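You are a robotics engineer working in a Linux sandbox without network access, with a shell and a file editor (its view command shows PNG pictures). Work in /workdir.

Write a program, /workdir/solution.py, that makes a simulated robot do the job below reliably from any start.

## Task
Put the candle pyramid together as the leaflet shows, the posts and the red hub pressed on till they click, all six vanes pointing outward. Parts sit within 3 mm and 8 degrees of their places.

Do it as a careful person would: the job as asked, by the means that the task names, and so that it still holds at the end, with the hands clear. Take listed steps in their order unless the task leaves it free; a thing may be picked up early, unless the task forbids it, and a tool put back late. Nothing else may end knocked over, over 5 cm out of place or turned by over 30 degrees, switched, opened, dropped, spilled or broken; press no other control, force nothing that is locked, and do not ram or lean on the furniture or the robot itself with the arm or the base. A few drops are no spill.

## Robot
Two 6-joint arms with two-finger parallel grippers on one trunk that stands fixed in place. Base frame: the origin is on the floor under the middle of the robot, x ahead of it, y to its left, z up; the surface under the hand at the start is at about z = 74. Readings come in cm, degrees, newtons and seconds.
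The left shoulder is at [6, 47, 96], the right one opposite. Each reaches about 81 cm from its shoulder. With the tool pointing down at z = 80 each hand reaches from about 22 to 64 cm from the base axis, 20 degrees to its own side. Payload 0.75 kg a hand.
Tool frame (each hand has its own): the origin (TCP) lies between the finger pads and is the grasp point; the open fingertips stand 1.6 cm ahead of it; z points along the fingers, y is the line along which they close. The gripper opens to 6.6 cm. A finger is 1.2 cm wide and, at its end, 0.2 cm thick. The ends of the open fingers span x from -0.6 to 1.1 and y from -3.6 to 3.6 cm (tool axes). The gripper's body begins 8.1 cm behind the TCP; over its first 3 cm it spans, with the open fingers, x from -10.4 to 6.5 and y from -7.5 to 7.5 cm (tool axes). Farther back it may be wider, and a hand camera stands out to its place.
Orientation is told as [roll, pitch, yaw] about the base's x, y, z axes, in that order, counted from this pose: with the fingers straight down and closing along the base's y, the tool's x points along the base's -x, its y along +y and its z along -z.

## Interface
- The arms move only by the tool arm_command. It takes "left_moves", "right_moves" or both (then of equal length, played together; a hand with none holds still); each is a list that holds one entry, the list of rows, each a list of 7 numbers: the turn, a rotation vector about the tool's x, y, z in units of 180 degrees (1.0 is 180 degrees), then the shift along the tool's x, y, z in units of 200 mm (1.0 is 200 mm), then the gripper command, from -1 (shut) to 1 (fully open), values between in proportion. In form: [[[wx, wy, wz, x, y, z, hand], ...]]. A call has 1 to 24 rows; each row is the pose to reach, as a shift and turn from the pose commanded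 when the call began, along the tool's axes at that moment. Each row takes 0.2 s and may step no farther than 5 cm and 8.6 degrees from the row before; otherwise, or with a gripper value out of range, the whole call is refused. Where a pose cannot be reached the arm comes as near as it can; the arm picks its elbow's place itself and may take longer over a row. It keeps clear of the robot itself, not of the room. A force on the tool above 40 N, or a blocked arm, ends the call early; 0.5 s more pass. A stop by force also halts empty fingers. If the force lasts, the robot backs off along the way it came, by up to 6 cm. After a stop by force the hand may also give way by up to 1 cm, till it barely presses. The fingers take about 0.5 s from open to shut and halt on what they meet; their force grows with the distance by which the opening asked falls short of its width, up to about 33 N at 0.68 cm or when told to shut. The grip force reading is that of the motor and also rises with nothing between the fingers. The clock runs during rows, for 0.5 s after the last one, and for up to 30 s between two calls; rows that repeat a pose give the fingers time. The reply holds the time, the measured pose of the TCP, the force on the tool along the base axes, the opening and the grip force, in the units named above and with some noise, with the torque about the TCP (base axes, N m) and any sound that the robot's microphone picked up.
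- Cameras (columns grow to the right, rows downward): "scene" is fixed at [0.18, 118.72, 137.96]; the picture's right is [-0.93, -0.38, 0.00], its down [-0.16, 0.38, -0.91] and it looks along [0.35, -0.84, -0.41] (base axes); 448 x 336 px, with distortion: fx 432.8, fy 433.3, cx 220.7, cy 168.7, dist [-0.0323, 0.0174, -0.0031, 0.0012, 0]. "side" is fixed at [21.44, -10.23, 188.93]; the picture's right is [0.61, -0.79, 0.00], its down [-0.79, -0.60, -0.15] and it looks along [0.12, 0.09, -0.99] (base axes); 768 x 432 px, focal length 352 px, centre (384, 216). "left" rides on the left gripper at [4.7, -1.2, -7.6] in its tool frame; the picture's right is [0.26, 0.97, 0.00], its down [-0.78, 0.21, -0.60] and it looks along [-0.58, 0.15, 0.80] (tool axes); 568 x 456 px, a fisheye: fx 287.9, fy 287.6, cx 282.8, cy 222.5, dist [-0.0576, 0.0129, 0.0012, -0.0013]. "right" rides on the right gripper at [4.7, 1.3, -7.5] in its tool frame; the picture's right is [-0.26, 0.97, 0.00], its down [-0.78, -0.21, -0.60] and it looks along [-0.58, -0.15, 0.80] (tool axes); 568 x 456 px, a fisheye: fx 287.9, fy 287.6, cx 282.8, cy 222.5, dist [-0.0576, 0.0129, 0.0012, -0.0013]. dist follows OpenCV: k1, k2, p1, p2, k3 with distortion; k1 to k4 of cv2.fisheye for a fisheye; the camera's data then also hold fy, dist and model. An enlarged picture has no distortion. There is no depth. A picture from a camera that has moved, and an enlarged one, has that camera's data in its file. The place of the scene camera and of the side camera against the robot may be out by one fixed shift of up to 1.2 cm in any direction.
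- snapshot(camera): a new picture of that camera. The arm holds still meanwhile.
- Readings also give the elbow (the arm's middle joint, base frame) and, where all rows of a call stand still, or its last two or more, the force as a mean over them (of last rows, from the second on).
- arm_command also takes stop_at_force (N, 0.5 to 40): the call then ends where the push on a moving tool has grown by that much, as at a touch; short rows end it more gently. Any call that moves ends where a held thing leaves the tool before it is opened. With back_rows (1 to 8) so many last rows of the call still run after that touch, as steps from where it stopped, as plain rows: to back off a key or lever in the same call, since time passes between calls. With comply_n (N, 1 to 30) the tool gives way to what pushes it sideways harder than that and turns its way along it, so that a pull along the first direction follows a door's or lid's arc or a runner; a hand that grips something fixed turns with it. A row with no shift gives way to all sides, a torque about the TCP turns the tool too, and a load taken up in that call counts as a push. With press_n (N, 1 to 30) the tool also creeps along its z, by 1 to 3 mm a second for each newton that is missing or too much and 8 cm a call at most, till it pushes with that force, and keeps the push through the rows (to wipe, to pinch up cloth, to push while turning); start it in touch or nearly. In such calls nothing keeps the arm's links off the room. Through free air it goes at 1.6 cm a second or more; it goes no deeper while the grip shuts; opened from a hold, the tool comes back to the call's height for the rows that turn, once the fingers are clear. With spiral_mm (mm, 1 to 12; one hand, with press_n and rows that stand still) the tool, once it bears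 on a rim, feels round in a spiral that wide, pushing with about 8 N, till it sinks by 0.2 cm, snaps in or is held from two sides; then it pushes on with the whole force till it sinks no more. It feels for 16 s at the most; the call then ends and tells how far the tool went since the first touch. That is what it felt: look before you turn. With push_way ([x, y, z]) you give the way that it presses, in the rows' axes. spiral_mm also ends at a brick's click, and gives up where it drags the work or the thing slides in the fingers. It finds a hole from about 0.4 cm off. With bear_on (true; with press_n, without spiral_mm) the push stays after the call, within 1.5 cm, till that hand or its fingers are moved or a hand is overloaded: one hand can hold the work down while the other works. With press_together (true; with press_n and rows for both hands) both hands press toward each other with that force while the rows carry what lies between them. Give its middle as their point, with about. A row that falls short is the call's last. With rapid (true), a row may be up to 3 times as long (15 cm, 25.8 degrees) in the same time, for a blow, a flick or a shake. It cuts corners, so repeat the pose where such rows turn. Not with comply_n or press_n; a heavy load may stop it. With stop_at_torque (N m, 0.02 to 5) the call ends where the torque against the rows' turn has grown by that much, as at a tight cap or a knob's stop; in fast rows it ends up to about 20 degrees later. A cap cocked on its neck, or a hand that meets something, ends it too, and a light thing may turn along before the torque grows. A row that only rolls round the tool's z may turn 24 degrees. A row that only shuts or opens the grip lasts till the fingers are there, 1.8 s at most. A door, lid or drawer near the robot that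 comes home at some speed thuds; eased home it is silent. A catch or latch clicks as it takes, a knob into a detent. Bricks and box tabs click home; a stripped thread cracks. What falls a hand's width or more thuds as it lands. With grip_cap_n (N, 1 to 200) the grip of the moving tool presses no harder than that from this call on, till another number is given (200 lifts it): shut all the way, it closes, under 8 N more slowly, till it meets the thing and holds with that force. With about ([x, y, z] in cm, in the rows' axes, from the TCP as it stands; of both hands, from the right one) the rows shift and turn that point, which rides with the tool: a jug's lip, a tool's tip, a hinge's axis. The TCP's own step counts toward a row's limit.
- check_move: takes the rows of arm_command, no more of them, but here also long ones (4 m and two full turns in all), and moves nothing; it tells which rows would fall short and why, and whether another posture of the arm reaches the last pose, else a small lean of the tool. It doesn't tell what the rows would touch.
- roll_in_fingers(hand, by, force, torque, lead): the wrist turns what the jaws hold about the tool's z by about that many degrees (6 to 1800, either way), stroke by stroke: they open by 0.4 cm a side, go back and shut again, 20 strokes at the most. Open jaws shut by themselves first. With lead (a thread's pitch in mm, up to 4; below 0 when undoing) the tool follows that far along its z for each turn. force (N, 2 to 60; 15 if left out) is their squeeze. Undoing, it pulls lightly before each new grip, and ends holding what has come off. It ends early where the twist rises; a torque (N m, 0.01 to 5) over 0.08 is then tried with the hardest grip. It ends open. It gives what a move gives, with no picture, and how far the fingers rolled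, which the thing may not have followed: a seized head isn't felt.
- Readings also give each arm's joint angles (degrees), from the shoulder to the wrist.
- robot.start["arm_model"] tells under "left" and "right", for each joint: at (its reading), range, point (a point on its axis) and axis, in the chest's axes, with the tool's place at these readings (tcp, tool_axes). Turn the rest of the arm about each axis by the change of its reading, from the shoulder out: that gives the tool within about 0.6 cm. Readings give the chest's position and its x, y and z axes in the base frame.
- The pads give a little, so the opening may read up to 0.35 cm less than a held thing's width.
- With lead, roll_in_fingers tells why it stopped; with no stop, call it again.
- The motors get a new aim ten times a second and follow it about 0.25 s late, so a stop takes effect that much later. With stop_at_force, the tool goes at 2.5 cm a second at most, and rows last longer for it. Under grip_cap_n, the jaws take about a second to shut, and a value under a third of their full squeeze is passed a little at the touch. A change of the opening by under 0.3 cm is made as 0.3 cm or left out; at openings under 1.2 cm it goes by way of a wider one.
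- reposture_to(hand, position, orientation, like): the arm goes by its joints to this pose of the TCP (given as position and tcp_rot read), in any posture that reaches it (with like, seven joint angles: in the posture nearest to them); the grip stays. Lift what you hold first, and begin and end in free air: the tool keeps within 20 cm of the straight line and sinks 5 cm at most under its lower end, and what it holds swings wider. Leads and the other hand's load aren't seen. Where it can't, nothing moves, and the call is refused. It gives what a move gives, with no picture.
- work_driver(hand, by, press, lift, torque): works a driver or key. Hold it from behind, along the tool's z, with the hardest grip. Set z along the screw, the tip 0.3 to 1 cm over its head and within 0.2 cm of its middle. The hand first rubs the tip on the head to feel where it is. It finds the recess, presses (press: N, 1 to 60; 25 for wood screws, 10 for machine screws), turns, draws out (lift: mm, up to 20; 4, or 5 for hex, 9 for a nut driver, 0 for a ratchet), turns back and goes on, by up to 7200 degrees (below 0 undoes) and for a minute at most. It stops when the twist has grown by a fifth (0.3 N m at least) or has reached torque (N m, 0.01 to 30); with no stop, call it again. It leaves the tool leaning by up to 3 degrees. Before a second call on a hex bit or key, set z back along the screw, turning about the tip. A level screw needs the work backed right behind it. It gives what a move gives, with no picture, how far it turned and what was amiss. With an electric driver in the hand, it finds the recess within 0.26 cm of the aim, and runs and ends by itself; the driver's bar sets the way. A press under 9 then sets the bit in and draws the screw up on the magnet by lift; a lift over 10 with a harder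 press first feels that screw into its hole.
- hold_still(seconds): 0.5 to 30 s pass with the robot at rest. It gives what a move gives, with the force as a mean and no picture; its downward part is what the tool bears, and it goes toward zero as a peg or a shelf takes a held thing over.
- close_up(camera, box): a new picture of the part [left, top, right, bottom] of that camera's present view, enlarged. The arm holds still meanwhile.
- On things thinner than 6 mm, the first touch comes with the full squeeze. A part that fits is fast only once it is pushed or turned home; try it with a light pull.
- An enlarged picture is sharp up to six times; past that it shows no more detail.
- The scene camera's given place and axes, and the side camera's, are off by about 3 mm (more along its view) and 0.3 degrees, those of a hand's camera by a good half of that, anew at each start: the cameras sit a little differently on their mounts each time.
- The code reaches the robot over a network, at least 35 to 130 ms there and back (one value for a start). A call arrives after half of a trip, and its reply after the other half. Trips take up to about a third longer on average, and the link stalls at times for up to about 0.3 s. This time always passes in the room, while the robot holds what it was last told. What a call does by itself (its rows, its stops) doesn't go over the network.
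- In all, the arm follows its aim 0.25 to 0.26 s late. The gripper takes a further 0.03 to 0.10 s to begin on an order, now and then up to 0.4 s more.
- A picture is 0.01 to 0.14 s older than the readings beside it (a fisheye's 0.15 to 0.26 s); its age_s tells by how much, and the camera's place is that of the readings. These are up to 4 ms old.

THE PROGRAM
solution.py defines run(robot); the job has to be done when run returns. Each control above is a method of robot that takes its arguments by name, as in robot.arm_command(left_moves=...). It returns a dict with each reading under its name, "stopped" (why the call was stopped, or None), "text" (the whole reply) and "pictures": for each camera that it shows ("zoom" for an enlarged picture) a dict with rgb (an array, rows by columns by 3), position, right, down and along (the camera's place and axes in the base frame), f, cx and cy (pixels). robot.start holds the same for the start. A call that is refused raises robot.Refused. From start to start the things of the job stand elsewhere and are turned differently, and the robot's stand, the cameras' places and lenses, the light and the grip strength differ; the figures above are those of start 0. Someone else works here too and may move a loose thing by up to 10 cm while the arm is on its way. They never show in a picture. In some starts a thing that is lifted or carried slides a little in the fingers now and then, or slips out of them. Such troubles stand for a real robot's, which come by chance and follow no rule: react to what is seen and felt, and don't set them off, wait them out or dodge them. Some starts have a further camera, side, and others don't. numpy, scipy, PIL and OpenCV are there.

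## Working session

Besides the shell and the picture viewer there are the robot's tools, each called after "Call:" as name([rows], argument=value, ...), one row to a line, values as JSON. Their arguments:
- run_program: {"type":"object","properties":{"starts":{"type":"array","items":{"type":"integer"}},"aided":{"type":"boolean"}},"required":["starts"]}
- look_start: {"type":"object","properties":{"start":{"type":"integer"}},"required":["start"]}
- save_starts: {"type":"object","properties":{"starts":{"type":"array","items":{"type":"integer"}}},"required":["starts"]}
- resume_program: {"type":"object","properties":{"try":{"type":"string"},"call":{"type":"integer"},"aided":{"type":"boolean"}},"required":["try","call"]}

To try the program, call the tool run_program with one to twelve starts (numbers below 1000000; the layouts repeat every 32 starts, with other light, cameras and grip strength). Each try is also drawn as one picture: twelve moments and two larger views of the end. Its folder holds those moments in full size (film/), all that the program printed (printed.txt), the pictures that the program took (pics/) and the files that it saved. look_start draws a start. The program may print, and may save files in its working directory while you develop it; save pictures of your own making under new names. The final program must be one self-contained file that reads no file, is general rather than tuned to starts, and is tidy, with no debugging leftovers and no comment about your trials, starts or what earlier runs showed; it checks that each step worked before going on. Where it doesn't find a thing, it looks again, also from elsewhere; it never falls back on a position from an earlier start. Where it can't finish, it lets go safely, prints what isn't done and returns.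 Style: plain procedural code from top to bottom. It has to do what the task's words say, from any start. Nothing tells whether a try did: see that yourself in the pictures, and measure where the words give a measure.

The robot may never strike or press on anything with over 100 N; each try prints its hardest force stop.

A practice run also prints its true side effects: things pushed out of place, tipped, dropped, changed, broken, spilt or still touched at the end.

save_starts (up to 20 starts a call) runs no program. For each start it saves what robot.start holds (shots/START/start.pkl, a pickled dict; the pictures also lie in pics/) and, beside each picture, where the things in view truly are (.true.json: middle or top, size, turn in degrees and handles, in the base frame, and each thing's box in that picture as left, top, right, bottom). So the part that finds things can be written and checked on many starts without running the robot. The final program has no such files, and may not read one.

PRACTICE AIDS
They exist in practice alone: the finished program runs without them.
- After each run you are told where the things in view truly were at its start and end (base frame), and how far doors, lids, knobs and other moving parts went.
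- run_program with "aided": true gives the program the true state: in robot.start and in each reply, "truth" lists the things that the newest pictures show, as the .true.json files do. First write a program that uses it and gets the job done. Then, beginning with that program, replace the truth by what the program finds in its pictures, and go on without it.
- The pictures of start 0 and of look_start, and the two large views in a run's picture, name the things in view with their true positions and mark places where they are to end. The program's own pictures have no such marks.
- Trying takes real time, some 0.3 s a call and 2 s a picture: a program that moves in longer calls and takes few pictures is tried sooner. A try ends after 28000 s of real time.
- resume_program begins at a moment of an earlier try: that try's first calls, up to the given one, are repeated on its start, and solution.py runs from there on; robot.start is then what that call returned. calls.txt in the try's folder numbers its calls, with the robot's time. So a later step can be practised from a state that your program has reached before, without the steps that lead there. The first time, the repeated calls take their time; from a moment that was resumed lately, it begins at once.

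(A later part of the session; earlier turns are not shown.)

```bash
cd /workdir; cat src/c_fit.py src/d_parts.py
```

```text
# ------------------------------------------------------- fitting to pictures

def view_of(picture, pose):
    rgb = picture["rgb"].astype(np.float32)
    return Record(pose=pose, f=picture["f"], centre=np.array([picture["cx"], picture["cy"]]),
                  size=np.array(rgb.shape[1::-1]), rgb=cv2.GaussianBlur(rgb, (0, 0), 0.8),
                  blind=np.zeros(rgb.shape[:2], np.uint8), maps={})


def project(view, points):
    local = (points - view.pose[:3, 3]) @ view.pose[:3, :3]
    return view.f * local[..., :2] / np.maximum(local[..., 2:], 0.5) + view.centre


def rays(view, pixels):
    flat = (np.asarray(pixels, float) - view.centre) / view.f
    return unit(np.concatenate([flat, np.ones(flat.shape[:-1] + (1,))], -1) @ view.pose[:3, :3].T)


def on_level(view, pixels, z):
    way = rays(view, pixels)
    return view.pose[:3, 3] + way * (z - view.pose[2, 3]) / np.minimum(way[..., 2:], -0.05)


def in_sight(view, pixels, margin=4):
    inside = np.all((pixels > margin) & (pixels < view.size - 1 - margin), -1)
    spots = np.clip(pixels, 0, view.size - 1).astype(int)
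    return inside & (view.blind[spots[..., 1], spots[..., 0]] == 0)


def paint_map(view, paint):
    """The likeness to a paint at half size."""
    if "tones" not in view.maps:
        view.maps["tones"] = tones(cv2.resize(view.rgb, None, fx=0.5, fy=0.5, interpolation=cv2.INTER_AREA))
    if paint not in view.maps:
        view.maps[paint] = likeness(view.maps["tones"], PAINT_TABLE[PAINTS.index(paint)])
    return view.maps[paint]


def seen_edges(view, S, T, others=(), most=700):
    """The edge samples of a shape that show in a view, in the shape's frame and in pixels."""
    eye = apply(inv(T), view.pose[:3, 3])
    rows = outline(S, eye)
    index = np.arange(len(rows))
    index = index[in_sight(view, project(view, apply(T, rows[:, :3])))]
    index = index[np.linspace(0, len(index) - 1, min(most, len(index))).astype(int)]
    index = index[~hidden(rows[index, :3] + 0.02 * rows[index, 6:9], eye, S.pieces)]
    if len(others):
        index = index[~hidden(apply(T, rows[index, :3]), view.pose[:3, 3], others)]
    rows = rows[index]
    pixels = project(view, apply(T, rows[:, :3]))
    along, out = (project(view, apply(T, rows[:, :3] + 0.01 * rows[:, k:k + 3])) - pixels for k in (3, 6))
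    normals = unit(along[:, ::-1] * [1, -1])
    normals *= np.where((normals * out).sum(1, keepdims=True) < 0, -1, 1)
    return Record(points=rows[:, :3], pixels=pixels, normals=normals, paints=rows[:, 9].astype(int),
                  kinds=rows[:, 10].astype(int), index=index)


def match_edges(view, E, reach):
    """For each sample the offset along its normal of the likeliest edge, and its strength."""
    offsets = np.arange(-reach - 4, reach + 5, dtype=np.float32)
    spots = E.pixels[:, None] + offsets[:, None] * E.normals[:, None]
    along = E.normals[:, None, ::-1] * [1, -1]
    colour = sum(cv2.remap(view.rgb, (spots + k * along).astype(np.float32), None, cv2.INTER_LINEAR,
                           borderMode=cv2.BORDER_REPLICATE) for k in (-1.5, 0, 1.5)) / 3
    level = np.sqrt(colour + 8)
    step = norm(level[:, 2:] - level[:, :-2], axis=2)
    like = likeness(tones(colour), PAINT_TABLE[E.paints][:, None])
    inner, outer = like[:, 1:-7], like[:, 7:-1]
    rises = level[:, 6:-2].sum(2) > level[:, 2:-6].sum(2)
    kinds = E.kinds[:, None]
    fitting = np.where(kinds == 0, (0.1 + 0.9 * inner) * (1 - 0.6 * outer),
                       np.where(kinds == 1, 0.1 + 0.6 * np.minimum(inner, outer), rises * (0.4 + 0.6 * inner)))
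    before, here, after = step[:, 2:-4], step[:, 3:-3], step[:, 4:-2]
    strength = fitting * here ** 2 / (here ** 2 + 0.3) * (here >= before) * (here > after)
    strength *= in_sight(view, spots[:, 4:-4], 2)
    best = np.argmax(strength * np.exp(-0.7 * (offsets[4:-4] / reach) ** 2), 1)
    pick = np.arange(len(best)), best
    bend = np.minimum(before[pick] - 2 * here[pick] + after[pick], -1e-6)
    return offsets[4:-4][best] + np.clip(0.5 * (before[pick] - after[pick]) / bend, -0.5, 0.5), strength[pick]


def slide(view, S, T, reach, others=()):
    """T shifted across the line of sight, by up to reach, to where the paints fit best."""
    E = seen_edges(view, S, T, others)
    keep = E.kinds != 1
    if keep.sum() < 10:
        return T
    middle = apply(T, E.points.mean(0))
    depth = (middle - view.pose[:3, 3]) @ view.pose[:3, 2]
    span = int(min(reach * view.f / depth / 2, 140)) + 1
    total = np.zeros((2 * span + 1, 2 * span + 1), np.float32)
    for paint in np.unique(E.paints[keep]):
        chosen = keep & (E.paints == paint)
        image = cv2.GaussianBlur(paint_map(view, PAINTS[paint]), (0, 0), 1.2)
        image = cv2.copyMakeBorder(image, *[span + 4] * 4, cv2.BORDER_REPLICATE)
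        for sign in (-1, 1):
            for u, v in (E.pixels[chosen] / 2 + 2 * sign * E.normals[chosen] + 4.25).astype(int):
                total -= sign * image[v:v + 2 * span + 1, u:u + 2 * span + 1]
    grid = np.arange(-span, span + 1) / span
    total *= 1 - 0.12 * (grid ** 2 + grid[:, None] ** 2)
    v, u = np.unravel_index(total.argmax(), total.shape)
    old = project(view, middle)
    R = align(rays(view, old), rays(view, old + 2 * np.array([u - span, v - span])))
    return shifted(T, R @ (middle - view.pose[:3, 3]) + view.pose[:3, 3] - middle)


def pixel_jacobian(view, points, normals, pivot):
    """How far the points move along their normals for a twist (degrees, cm) about the pivot."""
    local = (points - view.pose[:3, 3]) @ view.pose[:3, :3]
    across = np.hstack([normals, -(normals * local[:, :2]).sum(1, keepdims=True) / local[:, 2:]])
    way = view.f / local[:, 2:] * across @ view.pose[:3, :3].T
    return np.hstack([np.radians(np.cross(points - pivot, way)), way])


def guess(S, T, slack, pivot=ORIGIN, others=(), axes=np.eye(3)):
    """A shape whose pose may differ from T by about slack.

    That is three turns about the pivot, a point of the shape, and three shifts, along the given axes."""
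    weights = np.kron(np.eye(2), axes.T) / np.array(slack, float)[:, None]
    return Record(shape=S, pose=T, expected=T, prior=weights.T @ weights, pivot=pivot, others=others,
                  agree=np.zeros(0), score=0.0, count=0, info=np.zeros((6, 6)))


def fit(views, guesses, reaches=(18, 12, 8, 5, 3, 2), view_slack=(1e-3,) * 6):
    """Fits the guesses to the views, of which all but the first may be off by view_slack. Returns the first guess."""
    middle = apply(guesses[0].pose, guesses[0].pivot)
    cameras = [guess(None, view.pose, view_slack, apply(inv(view.pose), middle)) for view in views[1:]]
    unknowns = guesses + cameras
    for reach in reaches:
        matches = []
        for k, g in enumerate(guesses):
            for n, view in enumerate(views):
                E = seen_edges(view, g.shape, g.pose, g.others)
                if len(E.points) >= 6:
                    E.owner, E.view, E.grain = k, n, max(1, view.f / norm(apply(g.pose, g.pivot) - view.pose[:3, 3]) / 36)
                    offset, E.strength = match_edges(view, E, round(reach * E.grain))
                    E.goal = E.pixels + offset[:, None] * E.normals
                    matches.append(E)
        for width in (0.8 * reach, 0.5 * reach, max(0.3 * reach, 0.8)):
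            centres = [apply(u.pose, u.pivot) for u in unknowns]
            info, pull = np.zeros((6 * len(unknowns),) * 2), np.zeros(6 * len(unknowns))
            for E in matches:
                view, points = views[E.view], apply(guesses[E.owner].pose, E.points)
                E.miss = ((E.goal - project(view, points)) * E.normals).sum(1) / E.grain
                J = np.zeros((len(points), len(unknowns), 6))
                J[:, E.owner] = pixel_jacobian(view, points, E.normals, centres[E.owner])
                if E.view:
                    J[:, len(guesses) + E.view - 1] = -pixel_jacobian(view, points, E.normals, centres[len(guesses) + E.view - 1])
                J = J.reshape(len(points), -1) / E.grain
                weight = E.strength / (1 + (E.miss / width) ** 2) ** 2 / (4 * width ** 2)
                info += J.T @ (J * weight[:, None])
                pull += J.T @ (weight * E.miss)
            pull += np.concatenate([u.prior @ np.r_[turn_of(u.expected @ inv(u.pose)), apply(u.expected, u.pivot) - centre]
                                    for u, centre in zip(unknowns, centres)])
            twists = np.linalg.solve(info + block_diag(*[u.prior for u in unknowns]), pull).reshape(-1, 6)
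            for u, twist, centre in zip(unknowns, twists, centres):
                u.pose = nudged(u.pose, twist, centre)
            for view, camera in zip(views[1:], cameras):
                view.pose = camera.pose
    for k, g in enumerate(guesses):
        g.agree = np.concatenate([[]] + [np.minimum(1.6 * E.strength, 1) * np.exp(-(E.miss / 2) ** 2)
                                         for E in matches if E.owner == k])
        g.count, g.info = len(g.agree), info[6 * k:6 * k + 6, 6 * k:6 * k + 6]
        g.score = g.agree.sum() / (g.count + 5)
    return guesses[0]


# ------------------------------------------------------------------- the kit
# Each part's origin lies on the face with which it sits on the part below; z points up.

TABLE_HEIGHT, BASE_TOP = 74.0, 2.4
POST_HEIGHT, DISC_TOP, SHAFT_RING, HUB_TOP = 13.45, 1.6, 17.2, 1.4
PITCH = spin(31.5 * EX)


def pin(length):
    return [(0, -length), (0.15, -length), (0.3, 0.25 - length), (0.3, 0)]


def base_shape():
    cup = joined(turned([(1.65, 0), (1.65, 0.21), (1.065, 0.21), (1.065, 1.5), (0.7, 1.5)], "brass", (3,)),
                 round_hole(0.7, 1.5))
    disc = turned([(0, -1.82), (10.86, -1.82), (10.98, -1.7), (10.98, -0.12), (10.86, 0), (0, 0)], "brown")
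    return joined(disc, around(round_hole(0.358, 0), 7.2, 3), around(cup, 8.8, 3, 60),
                  turned([(1.2, 0), (1.2, 0.4), (0, 0.4)], "brass"), round_hole(0.342, 0.4))


def turntable_shape():
    ring, top = SHAFT_RING, 18.3
    return joined(turned(pin(1.4) + [(1.38, 0), (1.38, 0.4)], "brass"),
                  turned([(1.38, 0.4), (4.9, 0.4), (5, 0.5), (5, 1.5), (4.9, DISC_TOP), (0, DISC_TOP)], "white"),
                  around(round_hole(0.33, DISC_TOP), 3.3, 3),
                  turned([(0.79, DISC_TOP), (0.79, 4.55), (0.245, 4.55)], "wood", (1,)),
                  turned([(0.245, 4.55), (0.245, ring - 0.2)], "steel"),
                  turned([(0.245, ring - 0.2), (0.38, ring - 0.2), (0.38, ring), (0.245, ring)], "brass"),
                  turned([(0.245, ring), (0.245, top - 0.25), (0.13, top), (0, top)], "steel"))


def tree_shape():
    return joined(turned(pin(1.0) + [(0.75, 0), (0.75, 0.8)], "wood"),
                  turned([(0.75, 0.8), (1.34, 0.8), (1.34, 1.1), (0.93, 2.45), (1.14, 2.45), (1.14, 2.7), (0.7, 4.0),
                          (0.85, 4.0), (0.85, 4.2), (0.1, 5.8), (0, 5.8)], "green"))


def post_shape():
    top = POST_HEIGHT
    bands = [turned([(0.9, z), (0.91, z), (0.91, z + 0.23), (0.9, z + 0.23)], "red", (1, 2))
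             for z in (0.85, top - 1.08)]
    return joined(turned(pin(1.33) + [(0.9, 0), (0.9, 0.85)], "wood"), *bands,
                  turned([(0.9, 1.08), (0.9, 1.85), (0.59, 2.5), (0.78, 3.63), (0.78, top - 3.63), (0.59, top - 2.5),
                          (0.9, top - 1.85), (0.9, top - 1.08)], "wood"),
                  turned([(0.9, top - 0.85), (0.9, top)] + [(r, top - z) for r, z in pin(1.35)[::-1]], "wood", (1,)))


def crown_shape():
    rim = [(0, -1.33), (7.87, -1.11), (8.38, -0.6), (8.38, 0.6), (7.87, 1.11), (0, 1.33)]
    limb = joined(slab(rim, 0, 1.0, "brown"), placed(round_hole(0.34, 1.0), frame(7.2 * EX)))
    return joined(around(limb, 0, 3), turned([(1.25, 1.0), (1.25, 2.6), (0, 2.6)], "brown", (1,)), round_hole(0.52, 2.6))


def hub_shape():
    return joined(turned([(0, 0), (4.18, 0), (4.3, 0.12), (4.3, 1.28), (4.18, HUB_TOP), (0, HUB_TOP)], "red", (3,)),
                  around(square_hole(0.71, HUB_TOP), 3.2, 6),
                  turned([(1.09, HUB_TOP), (1.09, 2.98), (0.35, 3.55), (0.65, 3.95), (0.08, 4.52), (0, 4.52)], "brass"))


def vane_shape():
    half = [(1.2, 0.69), (7.64, 2.12), (8.16, 1.9), (8.38, 1.39)]
    blade = slab([(x, -y) for x, y in half] + half[::-1], -0.1, 0.1, "wood")
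    stem = placed(turned([(0.32, 0.57), (0.32, 1.83), (0, 1.83)], "wood"), spin(90 * EY))
    return joined(slab(oblong(0.66, 0.66), -1.2, 0, "wood", 0.05), slab(oblong(1.13, 1.13), 0, 1.96, "wood", 0.12),
                  placed(joined(blade, stem), frame(1.18 * EZ) @ PITCH))


def candle_shape():
    return turned([(0, 0), (0.58, 0), (0.675, 0.1), (0.675, 5.9), (0.15, 6.6), (0, 6.6)], "red")


def finger_tips(opening):
    """The front ends of both fingers, as the hand's own camera sees them."""
    ends = []
    for sign in (1, -1):
        tip = [(x, sign * (opening / 2 + y), 1.61) for x in (-0.23, 0.78) for y in (0.05, 0.2)]
        end = block(tip + [(x, sign * (opening / 2 + y), -3) for x in (-1.95, 1.71) for y in (0.55, 2.25)], "black")
        end.edges = end.edges[end.edges[:, 2] > -2.6]
        ends.append(end)
    return joined(*ends)


SHAPES = {"base": base_shape(), "turntable": turntable_shape(), "tree": tree_shape(), "post": post_shape(),
          "crown": crown_shape(), "hub": hub_shape(), "vane": vane_shape(), "candle": candle_shape()}
MIDDLES = {"base": ORIGIN, "turntable": 3 * EZ, "tree": 2.4 * EZ, "post": 6.7 * EZ, "crown": EZ, "hub": EZ,
           "vane": np.array([3.0, 0, 1.1]), "candle": 3.2 * EZ}


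def ring(radius, z, count, first=0.0):
    return [spin((first + 360 * k / count) * EZ) @ frame([radius, 0, z]) for k in range(count)]


# In the leaflet's order: what each part sits on, its seats there, and how deep it goes in.
STEPS = {
    "turntable": Record(parent="base", seats=ring(0, 0.4, 1), depth=1.4),
    "tree": Record(parent="turntable", seats=ring(3.3, DISC_TOP, 3), depth=1.0),
    "post": Record(parent="base", seats=ring(7.2, 0, 3), depth=1.33),
    "crown": Record(parent="base", seats=ring(0, POST_HEIGHT, 1), depth=1.35),
    "hub": Record(parent="turntable", seats=ring(0, SHAFT_RING, 1), depth=1.1),
    "vane": Record(parent="hub", seats=ring(3.2, HUB_TOP, 6), depth=1.2),
    "candle": Record(parent="base", seats=ring(8.8, 0.21, 3, 60), depth=1.29),
}


def first_of(world, kind):
    return next((part for part in world.parts if part.kind == kind), None)


def is_loose(part):
    return part.kind != "base" and not part.parent and not part.holder


def riders(world, carrier):
    """All parts that sit on the carrier, directly or not."""
    return [rider for part in world.parts if part.parent is carrier for rider in [part] + riders(world, part)]


def free_seats(world, kind):
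    taken = [part.seat[:3, 3] for part in world.parts if part.kind == kind and part.parent]
    return [seat for seat in STEPS[kind].seats if all(norm(seat[:3, 3] - spot) > 1 for spot in taken)]
```

```bash
cd /workdir; cat src/e_move.py src/f_calib.py src/g_room.py
```

```text
# ------------------------------------------------------------- moving an arm

FULL_OPENING = 6.6
SAG = np.array([0.0, 0.14, 0.16, 0.3, 0.3, 0.0])
BAND = np.array([0.33, 0.7, 0.55, 0.22, 0.2, 0.33])
CREEP = np.array([0.1, 0.05, 0.18, 0.35, 0.3, 0.2])
COMPLIANCE = np.array([1.33, 0.216, 0.252, 5.5, 1.54, 5.5])
PLAY = np.array([0.0, 0.0, 0.0, 3.0, 4.0, 3.0])
SCATTER = np.array([0.06, 0.1, 0.15, 0.12, 0.14, 0.14])


def new_arm(robot, side):
    arm = Record(robot=robot, side=side, shoulder=np.array(robot.start["arm_model"][side]["point"][1])
                 + robot.start["chest position"], lens=robot.start["pictures"][side], offsets=np.zeros(6),
                 signs=np.array([-1, 1, 1, -1, 1, -1]) if side == "left" else np.ones(6),
                 habits=[], aim=None, reply=None, clicks=0, span=FULL_OPENING, load=None)
    take_reading(arm, robot.start)
    arm.given_mount = inv(arm.read) @ camera_pose(arm.lens)
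    arm.mount = arm.given_mount
    arm.rest = easiest_postures(arm.shoulder, frame([28, 1.05 * arm.shoulder[1], 107], DOWN))[0]
    return arm


def camera_pose(picture):
    u, _, v = np.linalg.svd(np.stack([picture["right"], picture["down"], picture["along"]], 1))
    return frame(picture["position"], u @ v)


def corrected(arm, T, q, offsets):
    """Where the tool truly is when it reads T at the joint angles q."""
    return links(arm.shoulder, q + offsets)[2] @ inv(links(arm.shoulder, q)[2]) @ T


def take_reading(arm, reply):
    side = arm.side
    R = Rotation.from_euler("xyz", reply[side + "_tcp_rot"], degrees=True).as_matrix() @ DOWN
    arm.read = frame(reply[side + "_position"], R)
    arm.joints = np.delete(reply[side + "_joint angles"], 2) * arm.signs
    arm.pose = corrected(arm, arm.read, arm.joints, arm.offsets)
    arm.q = nearest_posture(arm, arm.pose, arm.joints + arm.offsets)
    if arm.q is None or abs(arm.q - arm.joints - arm.offsets).max() > 1:
        arm.q = arm.joints + arm.offsets
    arm.opening, arm.force = reply[side + "_opening"], np.array(reply[side + "_force"])
    if reply is not arm.reply:
        heard = " ".join(line for line in reply.get("text", "").splitlines() if line.startswith("heard"))
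        arm.clicks += heard.count("snap") - heard.count("pop")
    arm.reply = reply


def nearest_posture(arm, T, like):
    reaching = [q for q in postures(arm.shoulder, T) if np.isfinite(q[0])]
    return min(reaching, key=lambda q: abs(q - like).max(), default=None)


def torques(arm, q, point, force):
    """The joint torques (N m) of a force at a point of the hand."""
    return np.degrees(force @ jacobian(arm, q, point)[:3]) / 100


def sag(arm, q):
    """How far the arm's weight turns each joint past its command."""
    elbow, wrist, T, _ = links(arm.shoulder, q)
    weight = torques(arm, q, apply(T, [-1, 0, -12]), -9 * EZ)
    weight[:3] += torques(arm, q, (elbow + wrist) / 2, -7 * EZ)[:3]
    weight[:2] += torques(arm, q, (arm.shoulder + elbow) / 2, -8 * EZ)[:2]
    return SAG * weight


def settled(q, target, band):
    """Where joints with friction come to rest."""
    q = np.clip(q, target - band, target + band)
    return q + CREEP * (target - q)


def frictions(arm, q, count=30):
    """Likely values of each joint's further sag and dead band near a posture, from the latest moves."""
    draws = np.random.default_rng(0).normal(size=(2, 1500, 1))
    extra, band = 0.35 * draws[0] * np.ones(6), BAND * np.exp(0.25 * draws[1])
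    doubt = np.zeros_like(extra)
    for age, (before, target, after) in enumerate(arm.habits[:-15:-1]):
        spread_ = SCATTER ** 2 * (1 + 0.35 * age) + (0.012 * norm(after - q)) ** 2
        doubt += 2.5 * np.log1p((settled(before, target + extra, band) - after) ** 2 / spread_ / 4)
    shares = np.cumsum(np.exp(doubt.min(0) - doubt), 0)
    picks = np.stack([np.searchsorted(s, (np.arange(count) + 0.5) / count * s[-1]) for s in shares.T], 1)
    return np.take_along_axis(extra, picks, 0), np.take_along_axis(band, picks, 0)


def note_habit(arm, before):
    arm.habits.append((before, arm.aim + arm.offsets + sag(arm, arm.q), arm.q))


def grip_value(span):
    return float(np.clip(2 * span / FULL_OPENING - 1, -1, 1))


def anchor(arm, q=None):
    """Gives the arm a command in absolute terms, so that the commanded pose is known."""
    q = arm.q if q is None else q
    arm.aim = q - arm.offsets - sag(arm, q)
    T = links(arm.shoulder, arm.aim)[2]
    angles = Rotation.from_matrix(T[:3, :3] @ DOWN).as_euler("xyz", degrees=True)
    reply = arm.robot.reposture_to(hand=arm.side, position=T[:3, 3].tolist(), orientation=angles.tolist(),
                                   like=np.insert(arm.aim * arm.signs, 2, 0.0).tolist())
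    take_reading(arm, reply)
    if reply["stopped"]:
        arm.aim = None


def send(arm, aims, span=None, **options):
    """Plays commanded joint angles, one row each. Returns why it stopped, or None."""
    arm.span = arm.span if span is None else span
    while aims:
        back, rows = inv(links(arm.shoulder, arm.aim)[2]), []
        for aim in aims[:24]:
            step = back @ links(arm.shoulder, aim)[2]
            row = np.r_[turn_of(step) / 180, step[:3, 3] / 20]
            if rows and norm(row[:3] - rows[-1][:3]) * 180 > 8.5:
                break
            rows.append([*row.tolist(), grip_value(arm.span)])
        reply = arm.robot.arm_command(**{arm.side + "_moves": [rows]}, **options)
        take_reading(arm, reply)
        arm.aim, aims = aims[len(rows) - 1], aims[len(rows):]
        if reply["stopped"]:
            arm.aim = None
            return reply["stopped"]
    return None


def spread(arm, aims, pace):
    """The commands with rows put in between, so that no row goes farther than the pace."""
    rows, last = [], arm.aim
    for aim in aims:
        shares = np.linspace(0, 1, int(abs(aim - last).max() / 3) + 2)
        poses = [links(arm.shoulder, last + share * (aim - last))[2] for share in shares]
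        lengths = np.cumsum([0] + [max(norm(B[:3, 3] - A[:3, 3]) / pace, norm(turn_of(inv(A) @ B)) / 7.6,
                                       abs(aim - last).max() * shares[1] / 10, 1e-9)
                                   for A, B in zip(poses, poses[1:])])
        marks = np.linspace(0, lengths[-1], int(lengths[-1]) + 2)[1:]
        rows += [last + share * (aim - last) for share in np.interp(marks, lengths, shares)]
        last = aim
    return rows


def follow(arm, path, pace=3.5, rest=2, span=None, free=True, **options):
    """Moves through true joint angles, allowing for sag and friction."""
    if arm.aim is None:
        anchor(arm)
    extra, band = (values.mean(0) for values in frictions(arm, path[-1]))
    drag, aims = band * (1 - CREEP), []
    pull = np.clip((arm.aim + arm.offsets + sag(arm, arm.q) + extra - arm.q) / drag, -1, 1)
    before = arm.q
    for last, q in zip([arm.q, *path], path):
        before = np.where((q - last) * pull < 0, last, before)
        pull = np.where(abs(q - last) > 0.04, np.sign(q - last), pull)
        aims.append(q - arm.offsets - sag(arm, q) - extra + pull * drag)
    rows = spread(arm, aims, pace)
    stop = send(arm, rows + rows[-1:] * rest, span, **options)
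    if stop or abs(arm.q - path[-1]).max() > 6:
        arm.aim = None
        return stop or "fell short"
    if free and rest:
        note_habit(arm, before)
    return None


def jacobian(arm, q, point):
    """The shift of a point of the hand and the hand's turn for a degree of each joint."""
    elbow, wrist, _, axes = links(arm.shoulder, q)
    levers = point - np.array([arm.shoulder, arm.shoulder, elbow, wrist, wrist, wrist])
    return np.vstack([np.radians(np.cross(axes, levers)).T, axes.T])


def steer(arm, point, shift, free=True, weights=(1, 1, 0.4)):
    """Shifts a point of the hand by a few millimetres, with the command that friction likeliest turns into that."""
    if arm.aim is None:
        anchor(arm)
    extra, band = frictions(arm, arm.q)
    commanded, before = links(arm.shoulder, arm.aim)[2], arm.q
    rates, effect = inv(jacobian(arm, arm.aim, commanded[:3, 3]))[:, :3], jacobian(arm, before, point)[:3]
    target, step = arm.aim + arm.offsets + sag(arm, before) + extra, np.array(shift, float)
    for width in (0.6, 0.25, 0.1, 0.04):
        steps = step + np.vstack([ORIGIN, np.random.default_rng(1).normal(0, width, (250, 3))])
        miss = (settled(before, target + (steps @ rates.T)[:, None], band) - before) @ effect.T - shift
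        step = steps[np.argmin(((miss * weights) ** 2).sum(2).mean(1) + 0.004 * (steps ** 2).sum(1))]
    aim = nearest_posture(arm, shifted(commanded, step), arm.aim)
    stop = "out of reach" if aim is None else send(arm, [aim] * 3)
    if free and not stop:
        note_habit(arm, before)
    return stop


def push_down(arm, start, point, force, aside=ORIGIN):
    """Pushes down at a point of the hand that rested at the posture start, with a command shifted aside."""
    if arm.aim is None:
        anchor(arm)
    extra, band = (values.mean(0) for values in frictions(arm, start))
    load = torques(arm, start, point, -force * EZ)
    given = np.clip((arm.q - start) * np.sign(load), 0, PLAY)
    aim = start - arm.offsets - sag(arm, start) - extra + COMPLIANCE * load + (band + given) * np.tanh(load / 0.3)
    aim[:3] += np.linalg.solve(jacobian(arm, start, point)[:3, :3], aside)
    return send(arm, spread(arm, [aim], 0.5) + [aim] * 2)


def straight_path(arm, start, T, step=1.5):
    """Joint angles along the straight way from the posture start to T, or None."""
    A = links(arm.shoulder, start)[2]
    count = int(max(norm(T[:3, 3] - A[:3, 3]) / step, norm(turn_of(inv(A) @ T)) / (3 * step))) + 1
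    path = [start]
    for k in range(count):
        q = nearest_posture(arm, between(A, T, (k + 1) / count), path[-1])
        if q is None or abs(q - path[-1]).max() > 40:
            return None
        path.append(q)
    return path[1:]


def set_fingers(arm, span, rows=3, **options):
    if arm.aim is None:
        anchor(arm)
    return send(arm, [arm.aim] * rows, span, **options)


# --------------------------------------------------------------- taking pictures

def fisheye_pixels(lens, local):
    off = np.hypot(local[:, 0], local[:, 1])
    theta = np.arctan2(off, local[:, 2])
    bent = theta * (1 + sum(k * theta ** (2 * n + 2) for n, k in enumerate(lens["dist"])))
    return local[:, :2] * (bent / np.maximum(off, 1e-9))[:, None] * [lens["f"], lens["fy"]] + [lens["cx"], lens["cy"]]


def look(arm, points=None, margin=18):
    """An enlarged picture from the hand's camera that takes in the points."""
    size = np.array(arm.lens["rgb"].shape[1::-1])
    middle, half = np.array([size[0] / 2, 160]), 150
    if points is not None:
        pixels = fisheye_pixels(arm.lens, apply(inv(arm.pose @ arm.mount), np.atleast_2d(points)))
        low, high = (np.clip(p, [70, 0], size - [70, 60]) for p in (pixels.min(0) - margin, pixels.max(0) + margin))
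        middle, half = (low + high) / 2, np.clip((high - low).max() / 2, 40, 165)
    middle = np.clip(middle, half, size - half)
    box = np.r_[middle - half, middle + half].round().astype(int)
    picture = arm.robot.close_up(camera=arm.side, box=box.tolist())["pictures"]["zoom"]
    view = view_of(picture, np.eye(4))
    view.arm, view.joints, view.opening = arm, arm.joints, arm.opening
    view.read = camera_pose(picture) @ inv(arm.given_mount)
    locate(view)
    return view


def locate(view):
    view.tool = corrected(view.arm, view.read, view.joints, view.arm.offsets)
    view.pose = view.tool @ view.arm.mount


# ---------------------------------------------------------------- calibration

def calibrate(world):
    """Finds the joints' offsets, the cameras' seats and the base's place from all sightings of the base."""
    arms = list(world.arms.values())

    def unpack(x):
        mounts = [nudged(a.given_mount, x[12 * k + 6:12 * k + 12], a.given_mount[:3, 3]) for k, a in enumerate(arms)]
        return [x[0:6], x[12:18]], mounts, frame(x[24:27], turn(x[27] * EZ))

    def misses(x, sightings):
        offsets, mounts, base = unpack(x)
        rows = []
        for s in sightings:
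            k = arms.index(s.arm)
            T = links(s.arm.shoulder, s.joints + offsets[k])[2] @ s.tail @ mounts[k] @ s.base
            rows.append(s.weight @ np.r_[turn_of(base @ inv(T)), base[:3, 3] - T[:3, 3]])
        return np.array(rows)

    spread_of = np.r_[np.tile([1.5, 0.4, 0.5, 3, 3, 4, 0.2, 0.2, 0.2, 0.15, 0.15, 0.15], 2), 50, 50, 0.3, 100]
    usual = np.r_[np.zeros(24), world.base[:2, 3], TABLE_HEIGHT + BASE_TOP, bearing_of(world.base[:3, 0])]
    x = np.r_[world.tuning, world.base[:3, 3], usual[27]]
    for _ in range(3):
        miss = misses(x, world.sightings)
        J = np.stack([(misses(x + 0.01 * e, world.sightings) - miss) / 0.01 for e in np.eye(28)], -1)
        trust = 1 / (1 + (miss ** 2).sum(1) / max(30, 4 * np.median((miss ** 2).sum(1))))
        H = np.einsum("s,sik,sil->kl", trust, J, J) + np.diag(spread_of ** -2.0)
        x = x - np.linalg.solve(H, np.einsum("s,sik,si->k", trust, J, miss) + (x - usual) / spread_of ** 2)
    world.tuning = x[:24]
    offsets, mounts, world.base = unpack(x)
    world.table = world.base[2, 3] - BASE_TOP
    for arm, offset, mount in zip(arms, offsets, mounts):
        arm.offsets, arm.mount = offset, mount
        take_reading(arm, arm.reply)
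    return np.sqrt((misses(x, world.sightings) ** 2).mean(1))


def note_base(world, view, found):
    """Keeps a fit of the base for the calibration."""
    scatter = inv(found.info / 4 + 1e-6 * np.eye(6)) + np.diag([0.06, 0.06, 0.06, 0.02, 0.02, 0.02]) ** 2
    tail = inv(links(view.arm.shoulder, view.joints)[2]) @ view.read
    world.sightings.append(Record(arm=view.arm, joints=view.joints, tail=tail, base=inv(view.pose) @ found.pose,
                                  weight=np.linalg.cholesky(inv(scatter)).T))


# --------------------------------------------------------- keeping clear of things

FAR = 2.5


def box_corners(xs, ys, zs):
    return np.array([(x, y, z) for x in xs for y in ys for z in zs], float)


def cloud_of(bodies, spacing):
    """Points on the faces of convex bodies."""
    points = []
    for corners in bodies:
        for a, b, c in corners[ConvexHull(corners).simplices]:
            count = int(1.5 * max(norm(b - a), norm(c - b), norm(a - c)) / spacing) + 1
            u, v = np.mgrid[:count + 1, :count + 1].reshape(2, -1) / count
            points.append((a + u[:, None] * (b - a) + v[:, None] * (c - a))[u + v < 1.001])
    points = np.vstack(points)
    return points[np.unique((points / spacing).round(), axis=0, return_index=True)[1]].astype(np.float32)


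def solid(bodies, spacing):
    corners = np.vstack(bodies)
    return Record(planes=np.array([piece(c) for c in bodies], np.float32), corners=corners, low=corners.min(0),
                  high=corners.max(0), bodies=bodies, cloud=cloud_of(bodies, spacing))


def finger_corners(span):
    cuts = ((1.6, -0.5, 0.85, 0, 0.2), (-4.3, -2.7, 2.8, 0.3, 3.1), (-7, -2.7, 2.8, 0.3, 3.1))
    finger = np.vstack([box_corners((x0, x1), (span / 2 + y0, span / 2 + y1), [z]) for z, x0, x1, y0, y1 in cuts])
    return [finger, finger * [1, -1, 1]]


@lru_cache(None)
def hand_solid(span):
    """The fingers as they are, and the rest of the hand with some room around it."""
    camera_box = np.vstack([box_corners([x], (-3, 3), zs) for x, zs in ((-11.2, (-9.1, -13.2)), (-6, (-10.8, -14.2)),
                                                                        (-3, (-10.8, -13.5)))])
    return solid(finger_corners(span) + [box_corners((-2.7, 2.7), (-7.9, 7.9), (-6.7, -10.6)),
                                         box_corners((2, 6.9), (-3.1, 3.1), (-6.6, -10.3)), camera_box,
                                         box_corners((-4.3, 3.6), (-3.4, 3.4), (-8.5, -24))], 1.0)


SOLIDS = {kind: solid(S.corners, 0.6 if kind == "base" else 0.35) for kind, S in SHAPES.items()}
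STAND = cloud_of([box_corners((14, 18), (-58, 58), (74, 84))], 1.2)


def gap(body, T, cloud):
    """The distance from a solid at the pose T to the nearest point of the cloud, up to FAR."""
    local = (cloud - T[:3, 3].astype(np.float32)) @ T[:3, :3].astype(np.float32)
    local = local[((local > body.low - FAR) & (local < body.high + FAR)).all(1)]
    if not len(local):
        return FAR
    planes = body.planes.transpose(1, 0, 2)
    return min(FAR, (planes[..., :3] @ local.T + planes[..., 3:]).max(0).min())


def pose_of(part):
    if part.holder:
        return part.holder.pose @ part.grip
    return pose_of(part.parent) @ part.seat if part.parent else part.pose


def arm_cloud(arm, q, span):
    elbow, wrist, T, _ = links(arm.shoulder, q)
    middles = np.vstack([np.linspace(arm.shoulder, elbow, 9), np.linspace(elbow, wrist, 9)])
    return np.vstack([apply(T, hand_solid(round(span, 1)).cloud)] + [middles + 4 * way for way in (*np.eye(3), *-np.eye(3))])


def room_of(world, without=(), more=()):
    """What a hand has to keep clear of."""
    clouds = [apply(pose_of(part), SOLIDS[part.kind].cloud) for part in world.parts if part not in without]
    return Record(cloud=np.vstack([STAND, world.fixtures, *clouds, *more]).astype(np.float32), table=world.table)


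def room_for(world, arm):
    other = other_arm(world, arm)
    return room_of(world, [arm.load], [arm_cloud(other, other.q, other.opening)])


def other_arm(world, arm):
    return world.arms["left" if arm.side == "right" else "right"]


def body_gap(room, body, T):
    return min(gap(body, T, room.cloud), (body.corners @ T[2, :3]).min() + T[2, 3] - room.table)


def arm_gap(room, arm, q, span, load=None):
    """How far the forearm, the hand and what it holds stay from everything else."""
    elbow, wrist, T, _ = links(arm.shoulder, q)
    least = body_gap(room, hand_solid(round(span, 1)), T)
    if load and least > 0:
        least = min(least, body_gap(room, SOLIDS[load.kind], T @ load.grip))
    if least > 0:
        way, off = unit(elbow - wrist).astype(np.float32), room.cloud - wrist.astype(np.float32)
        along = off @ way
        near = np.einsum("ij,ij->i", off, off) - along ** 2 + (along - np.clip(along, 0, FOREARM)) ** 2
        least = min(least, np.sqrt(max(near.min(), 0)) - 4.5)
    return least


def travel(arm, q0, q1):
    """About how far any point of the hand goes between two postures."""
    return norm((q1 - q0) * [1.0, 1.0, 0.8, 0.35, 0.38, 0.25])


def route(world, arm, goal, span, margin):
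    """Postures that lead clear of everything to the goal, or None."""
    room = room_for(world, arm)
    ends = [arm.q, goal]
    end_gaps = [arm_gap(room, arm, q, span, arm.load) for q in ends]

    def free(q):
        wanted = min([margin] + [g - 0.15 + margin ** 2 / 20 * travel(arm, q, end) for g, end in zip(end_gaps, ends)])
        return arm_gap(room, arm, q, span, arm.load) >= wanted

    def passable(q0, q1):
        shares = np.linspace(0, 1, int(travel(arm, q0, q1) / 1.5) + 3)[1:-1]
        return all(free(q0 + share * (q1 - q0)) for share in world.chance.permutation(shares))

    nodes, lengths = list(ends), {}
    for batch in range(4):
        for end in ends:
            T = links(arm.shoulder, end)[2]
            for up, back in ((4, 0), (9, 0), (16, 3), (24, 6), (0, 5), (3, 10), (10, 12)):
                shift = up * EZ - back * T[:3, 2] + world.chance.normal(0, 2 * batch, 3)
                q = nearest_posture(arm, shifted(T, shift) @ spin(world.chance.normal(0, 8 * batch, 3)), end)
                if q is not None and free(q):
                    nodes.append(q)
        while True:
            table = [[lengths.get((min(i, k), max(i, k)), travel(arm, a, b) + 6) for k, b in enumerate(nodes)]
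                     for i, a in enumerate(nodes)]
            total, before = dijkstra(table, indices=0, return_predecessors=True)
            if not np.isfinite(total[1]):
                break
            chain = [1]
            while chain[0]:
                chain.insert(0, before[chain[0]])
            legs = [leg for leg in map(tuple, np.sort([chain[:-1], chain[1:]], 0).T) if leg not in lengths]
            for i, k in legs:
                lengths[i, k] = table[i][k] if passable(nodes[i], nodes[k]) else np.inf
                if np.isinf(lengths[i, k]):
                    break
            else:
                return [nodes[k] for k in chain[1:]]
    return None
```

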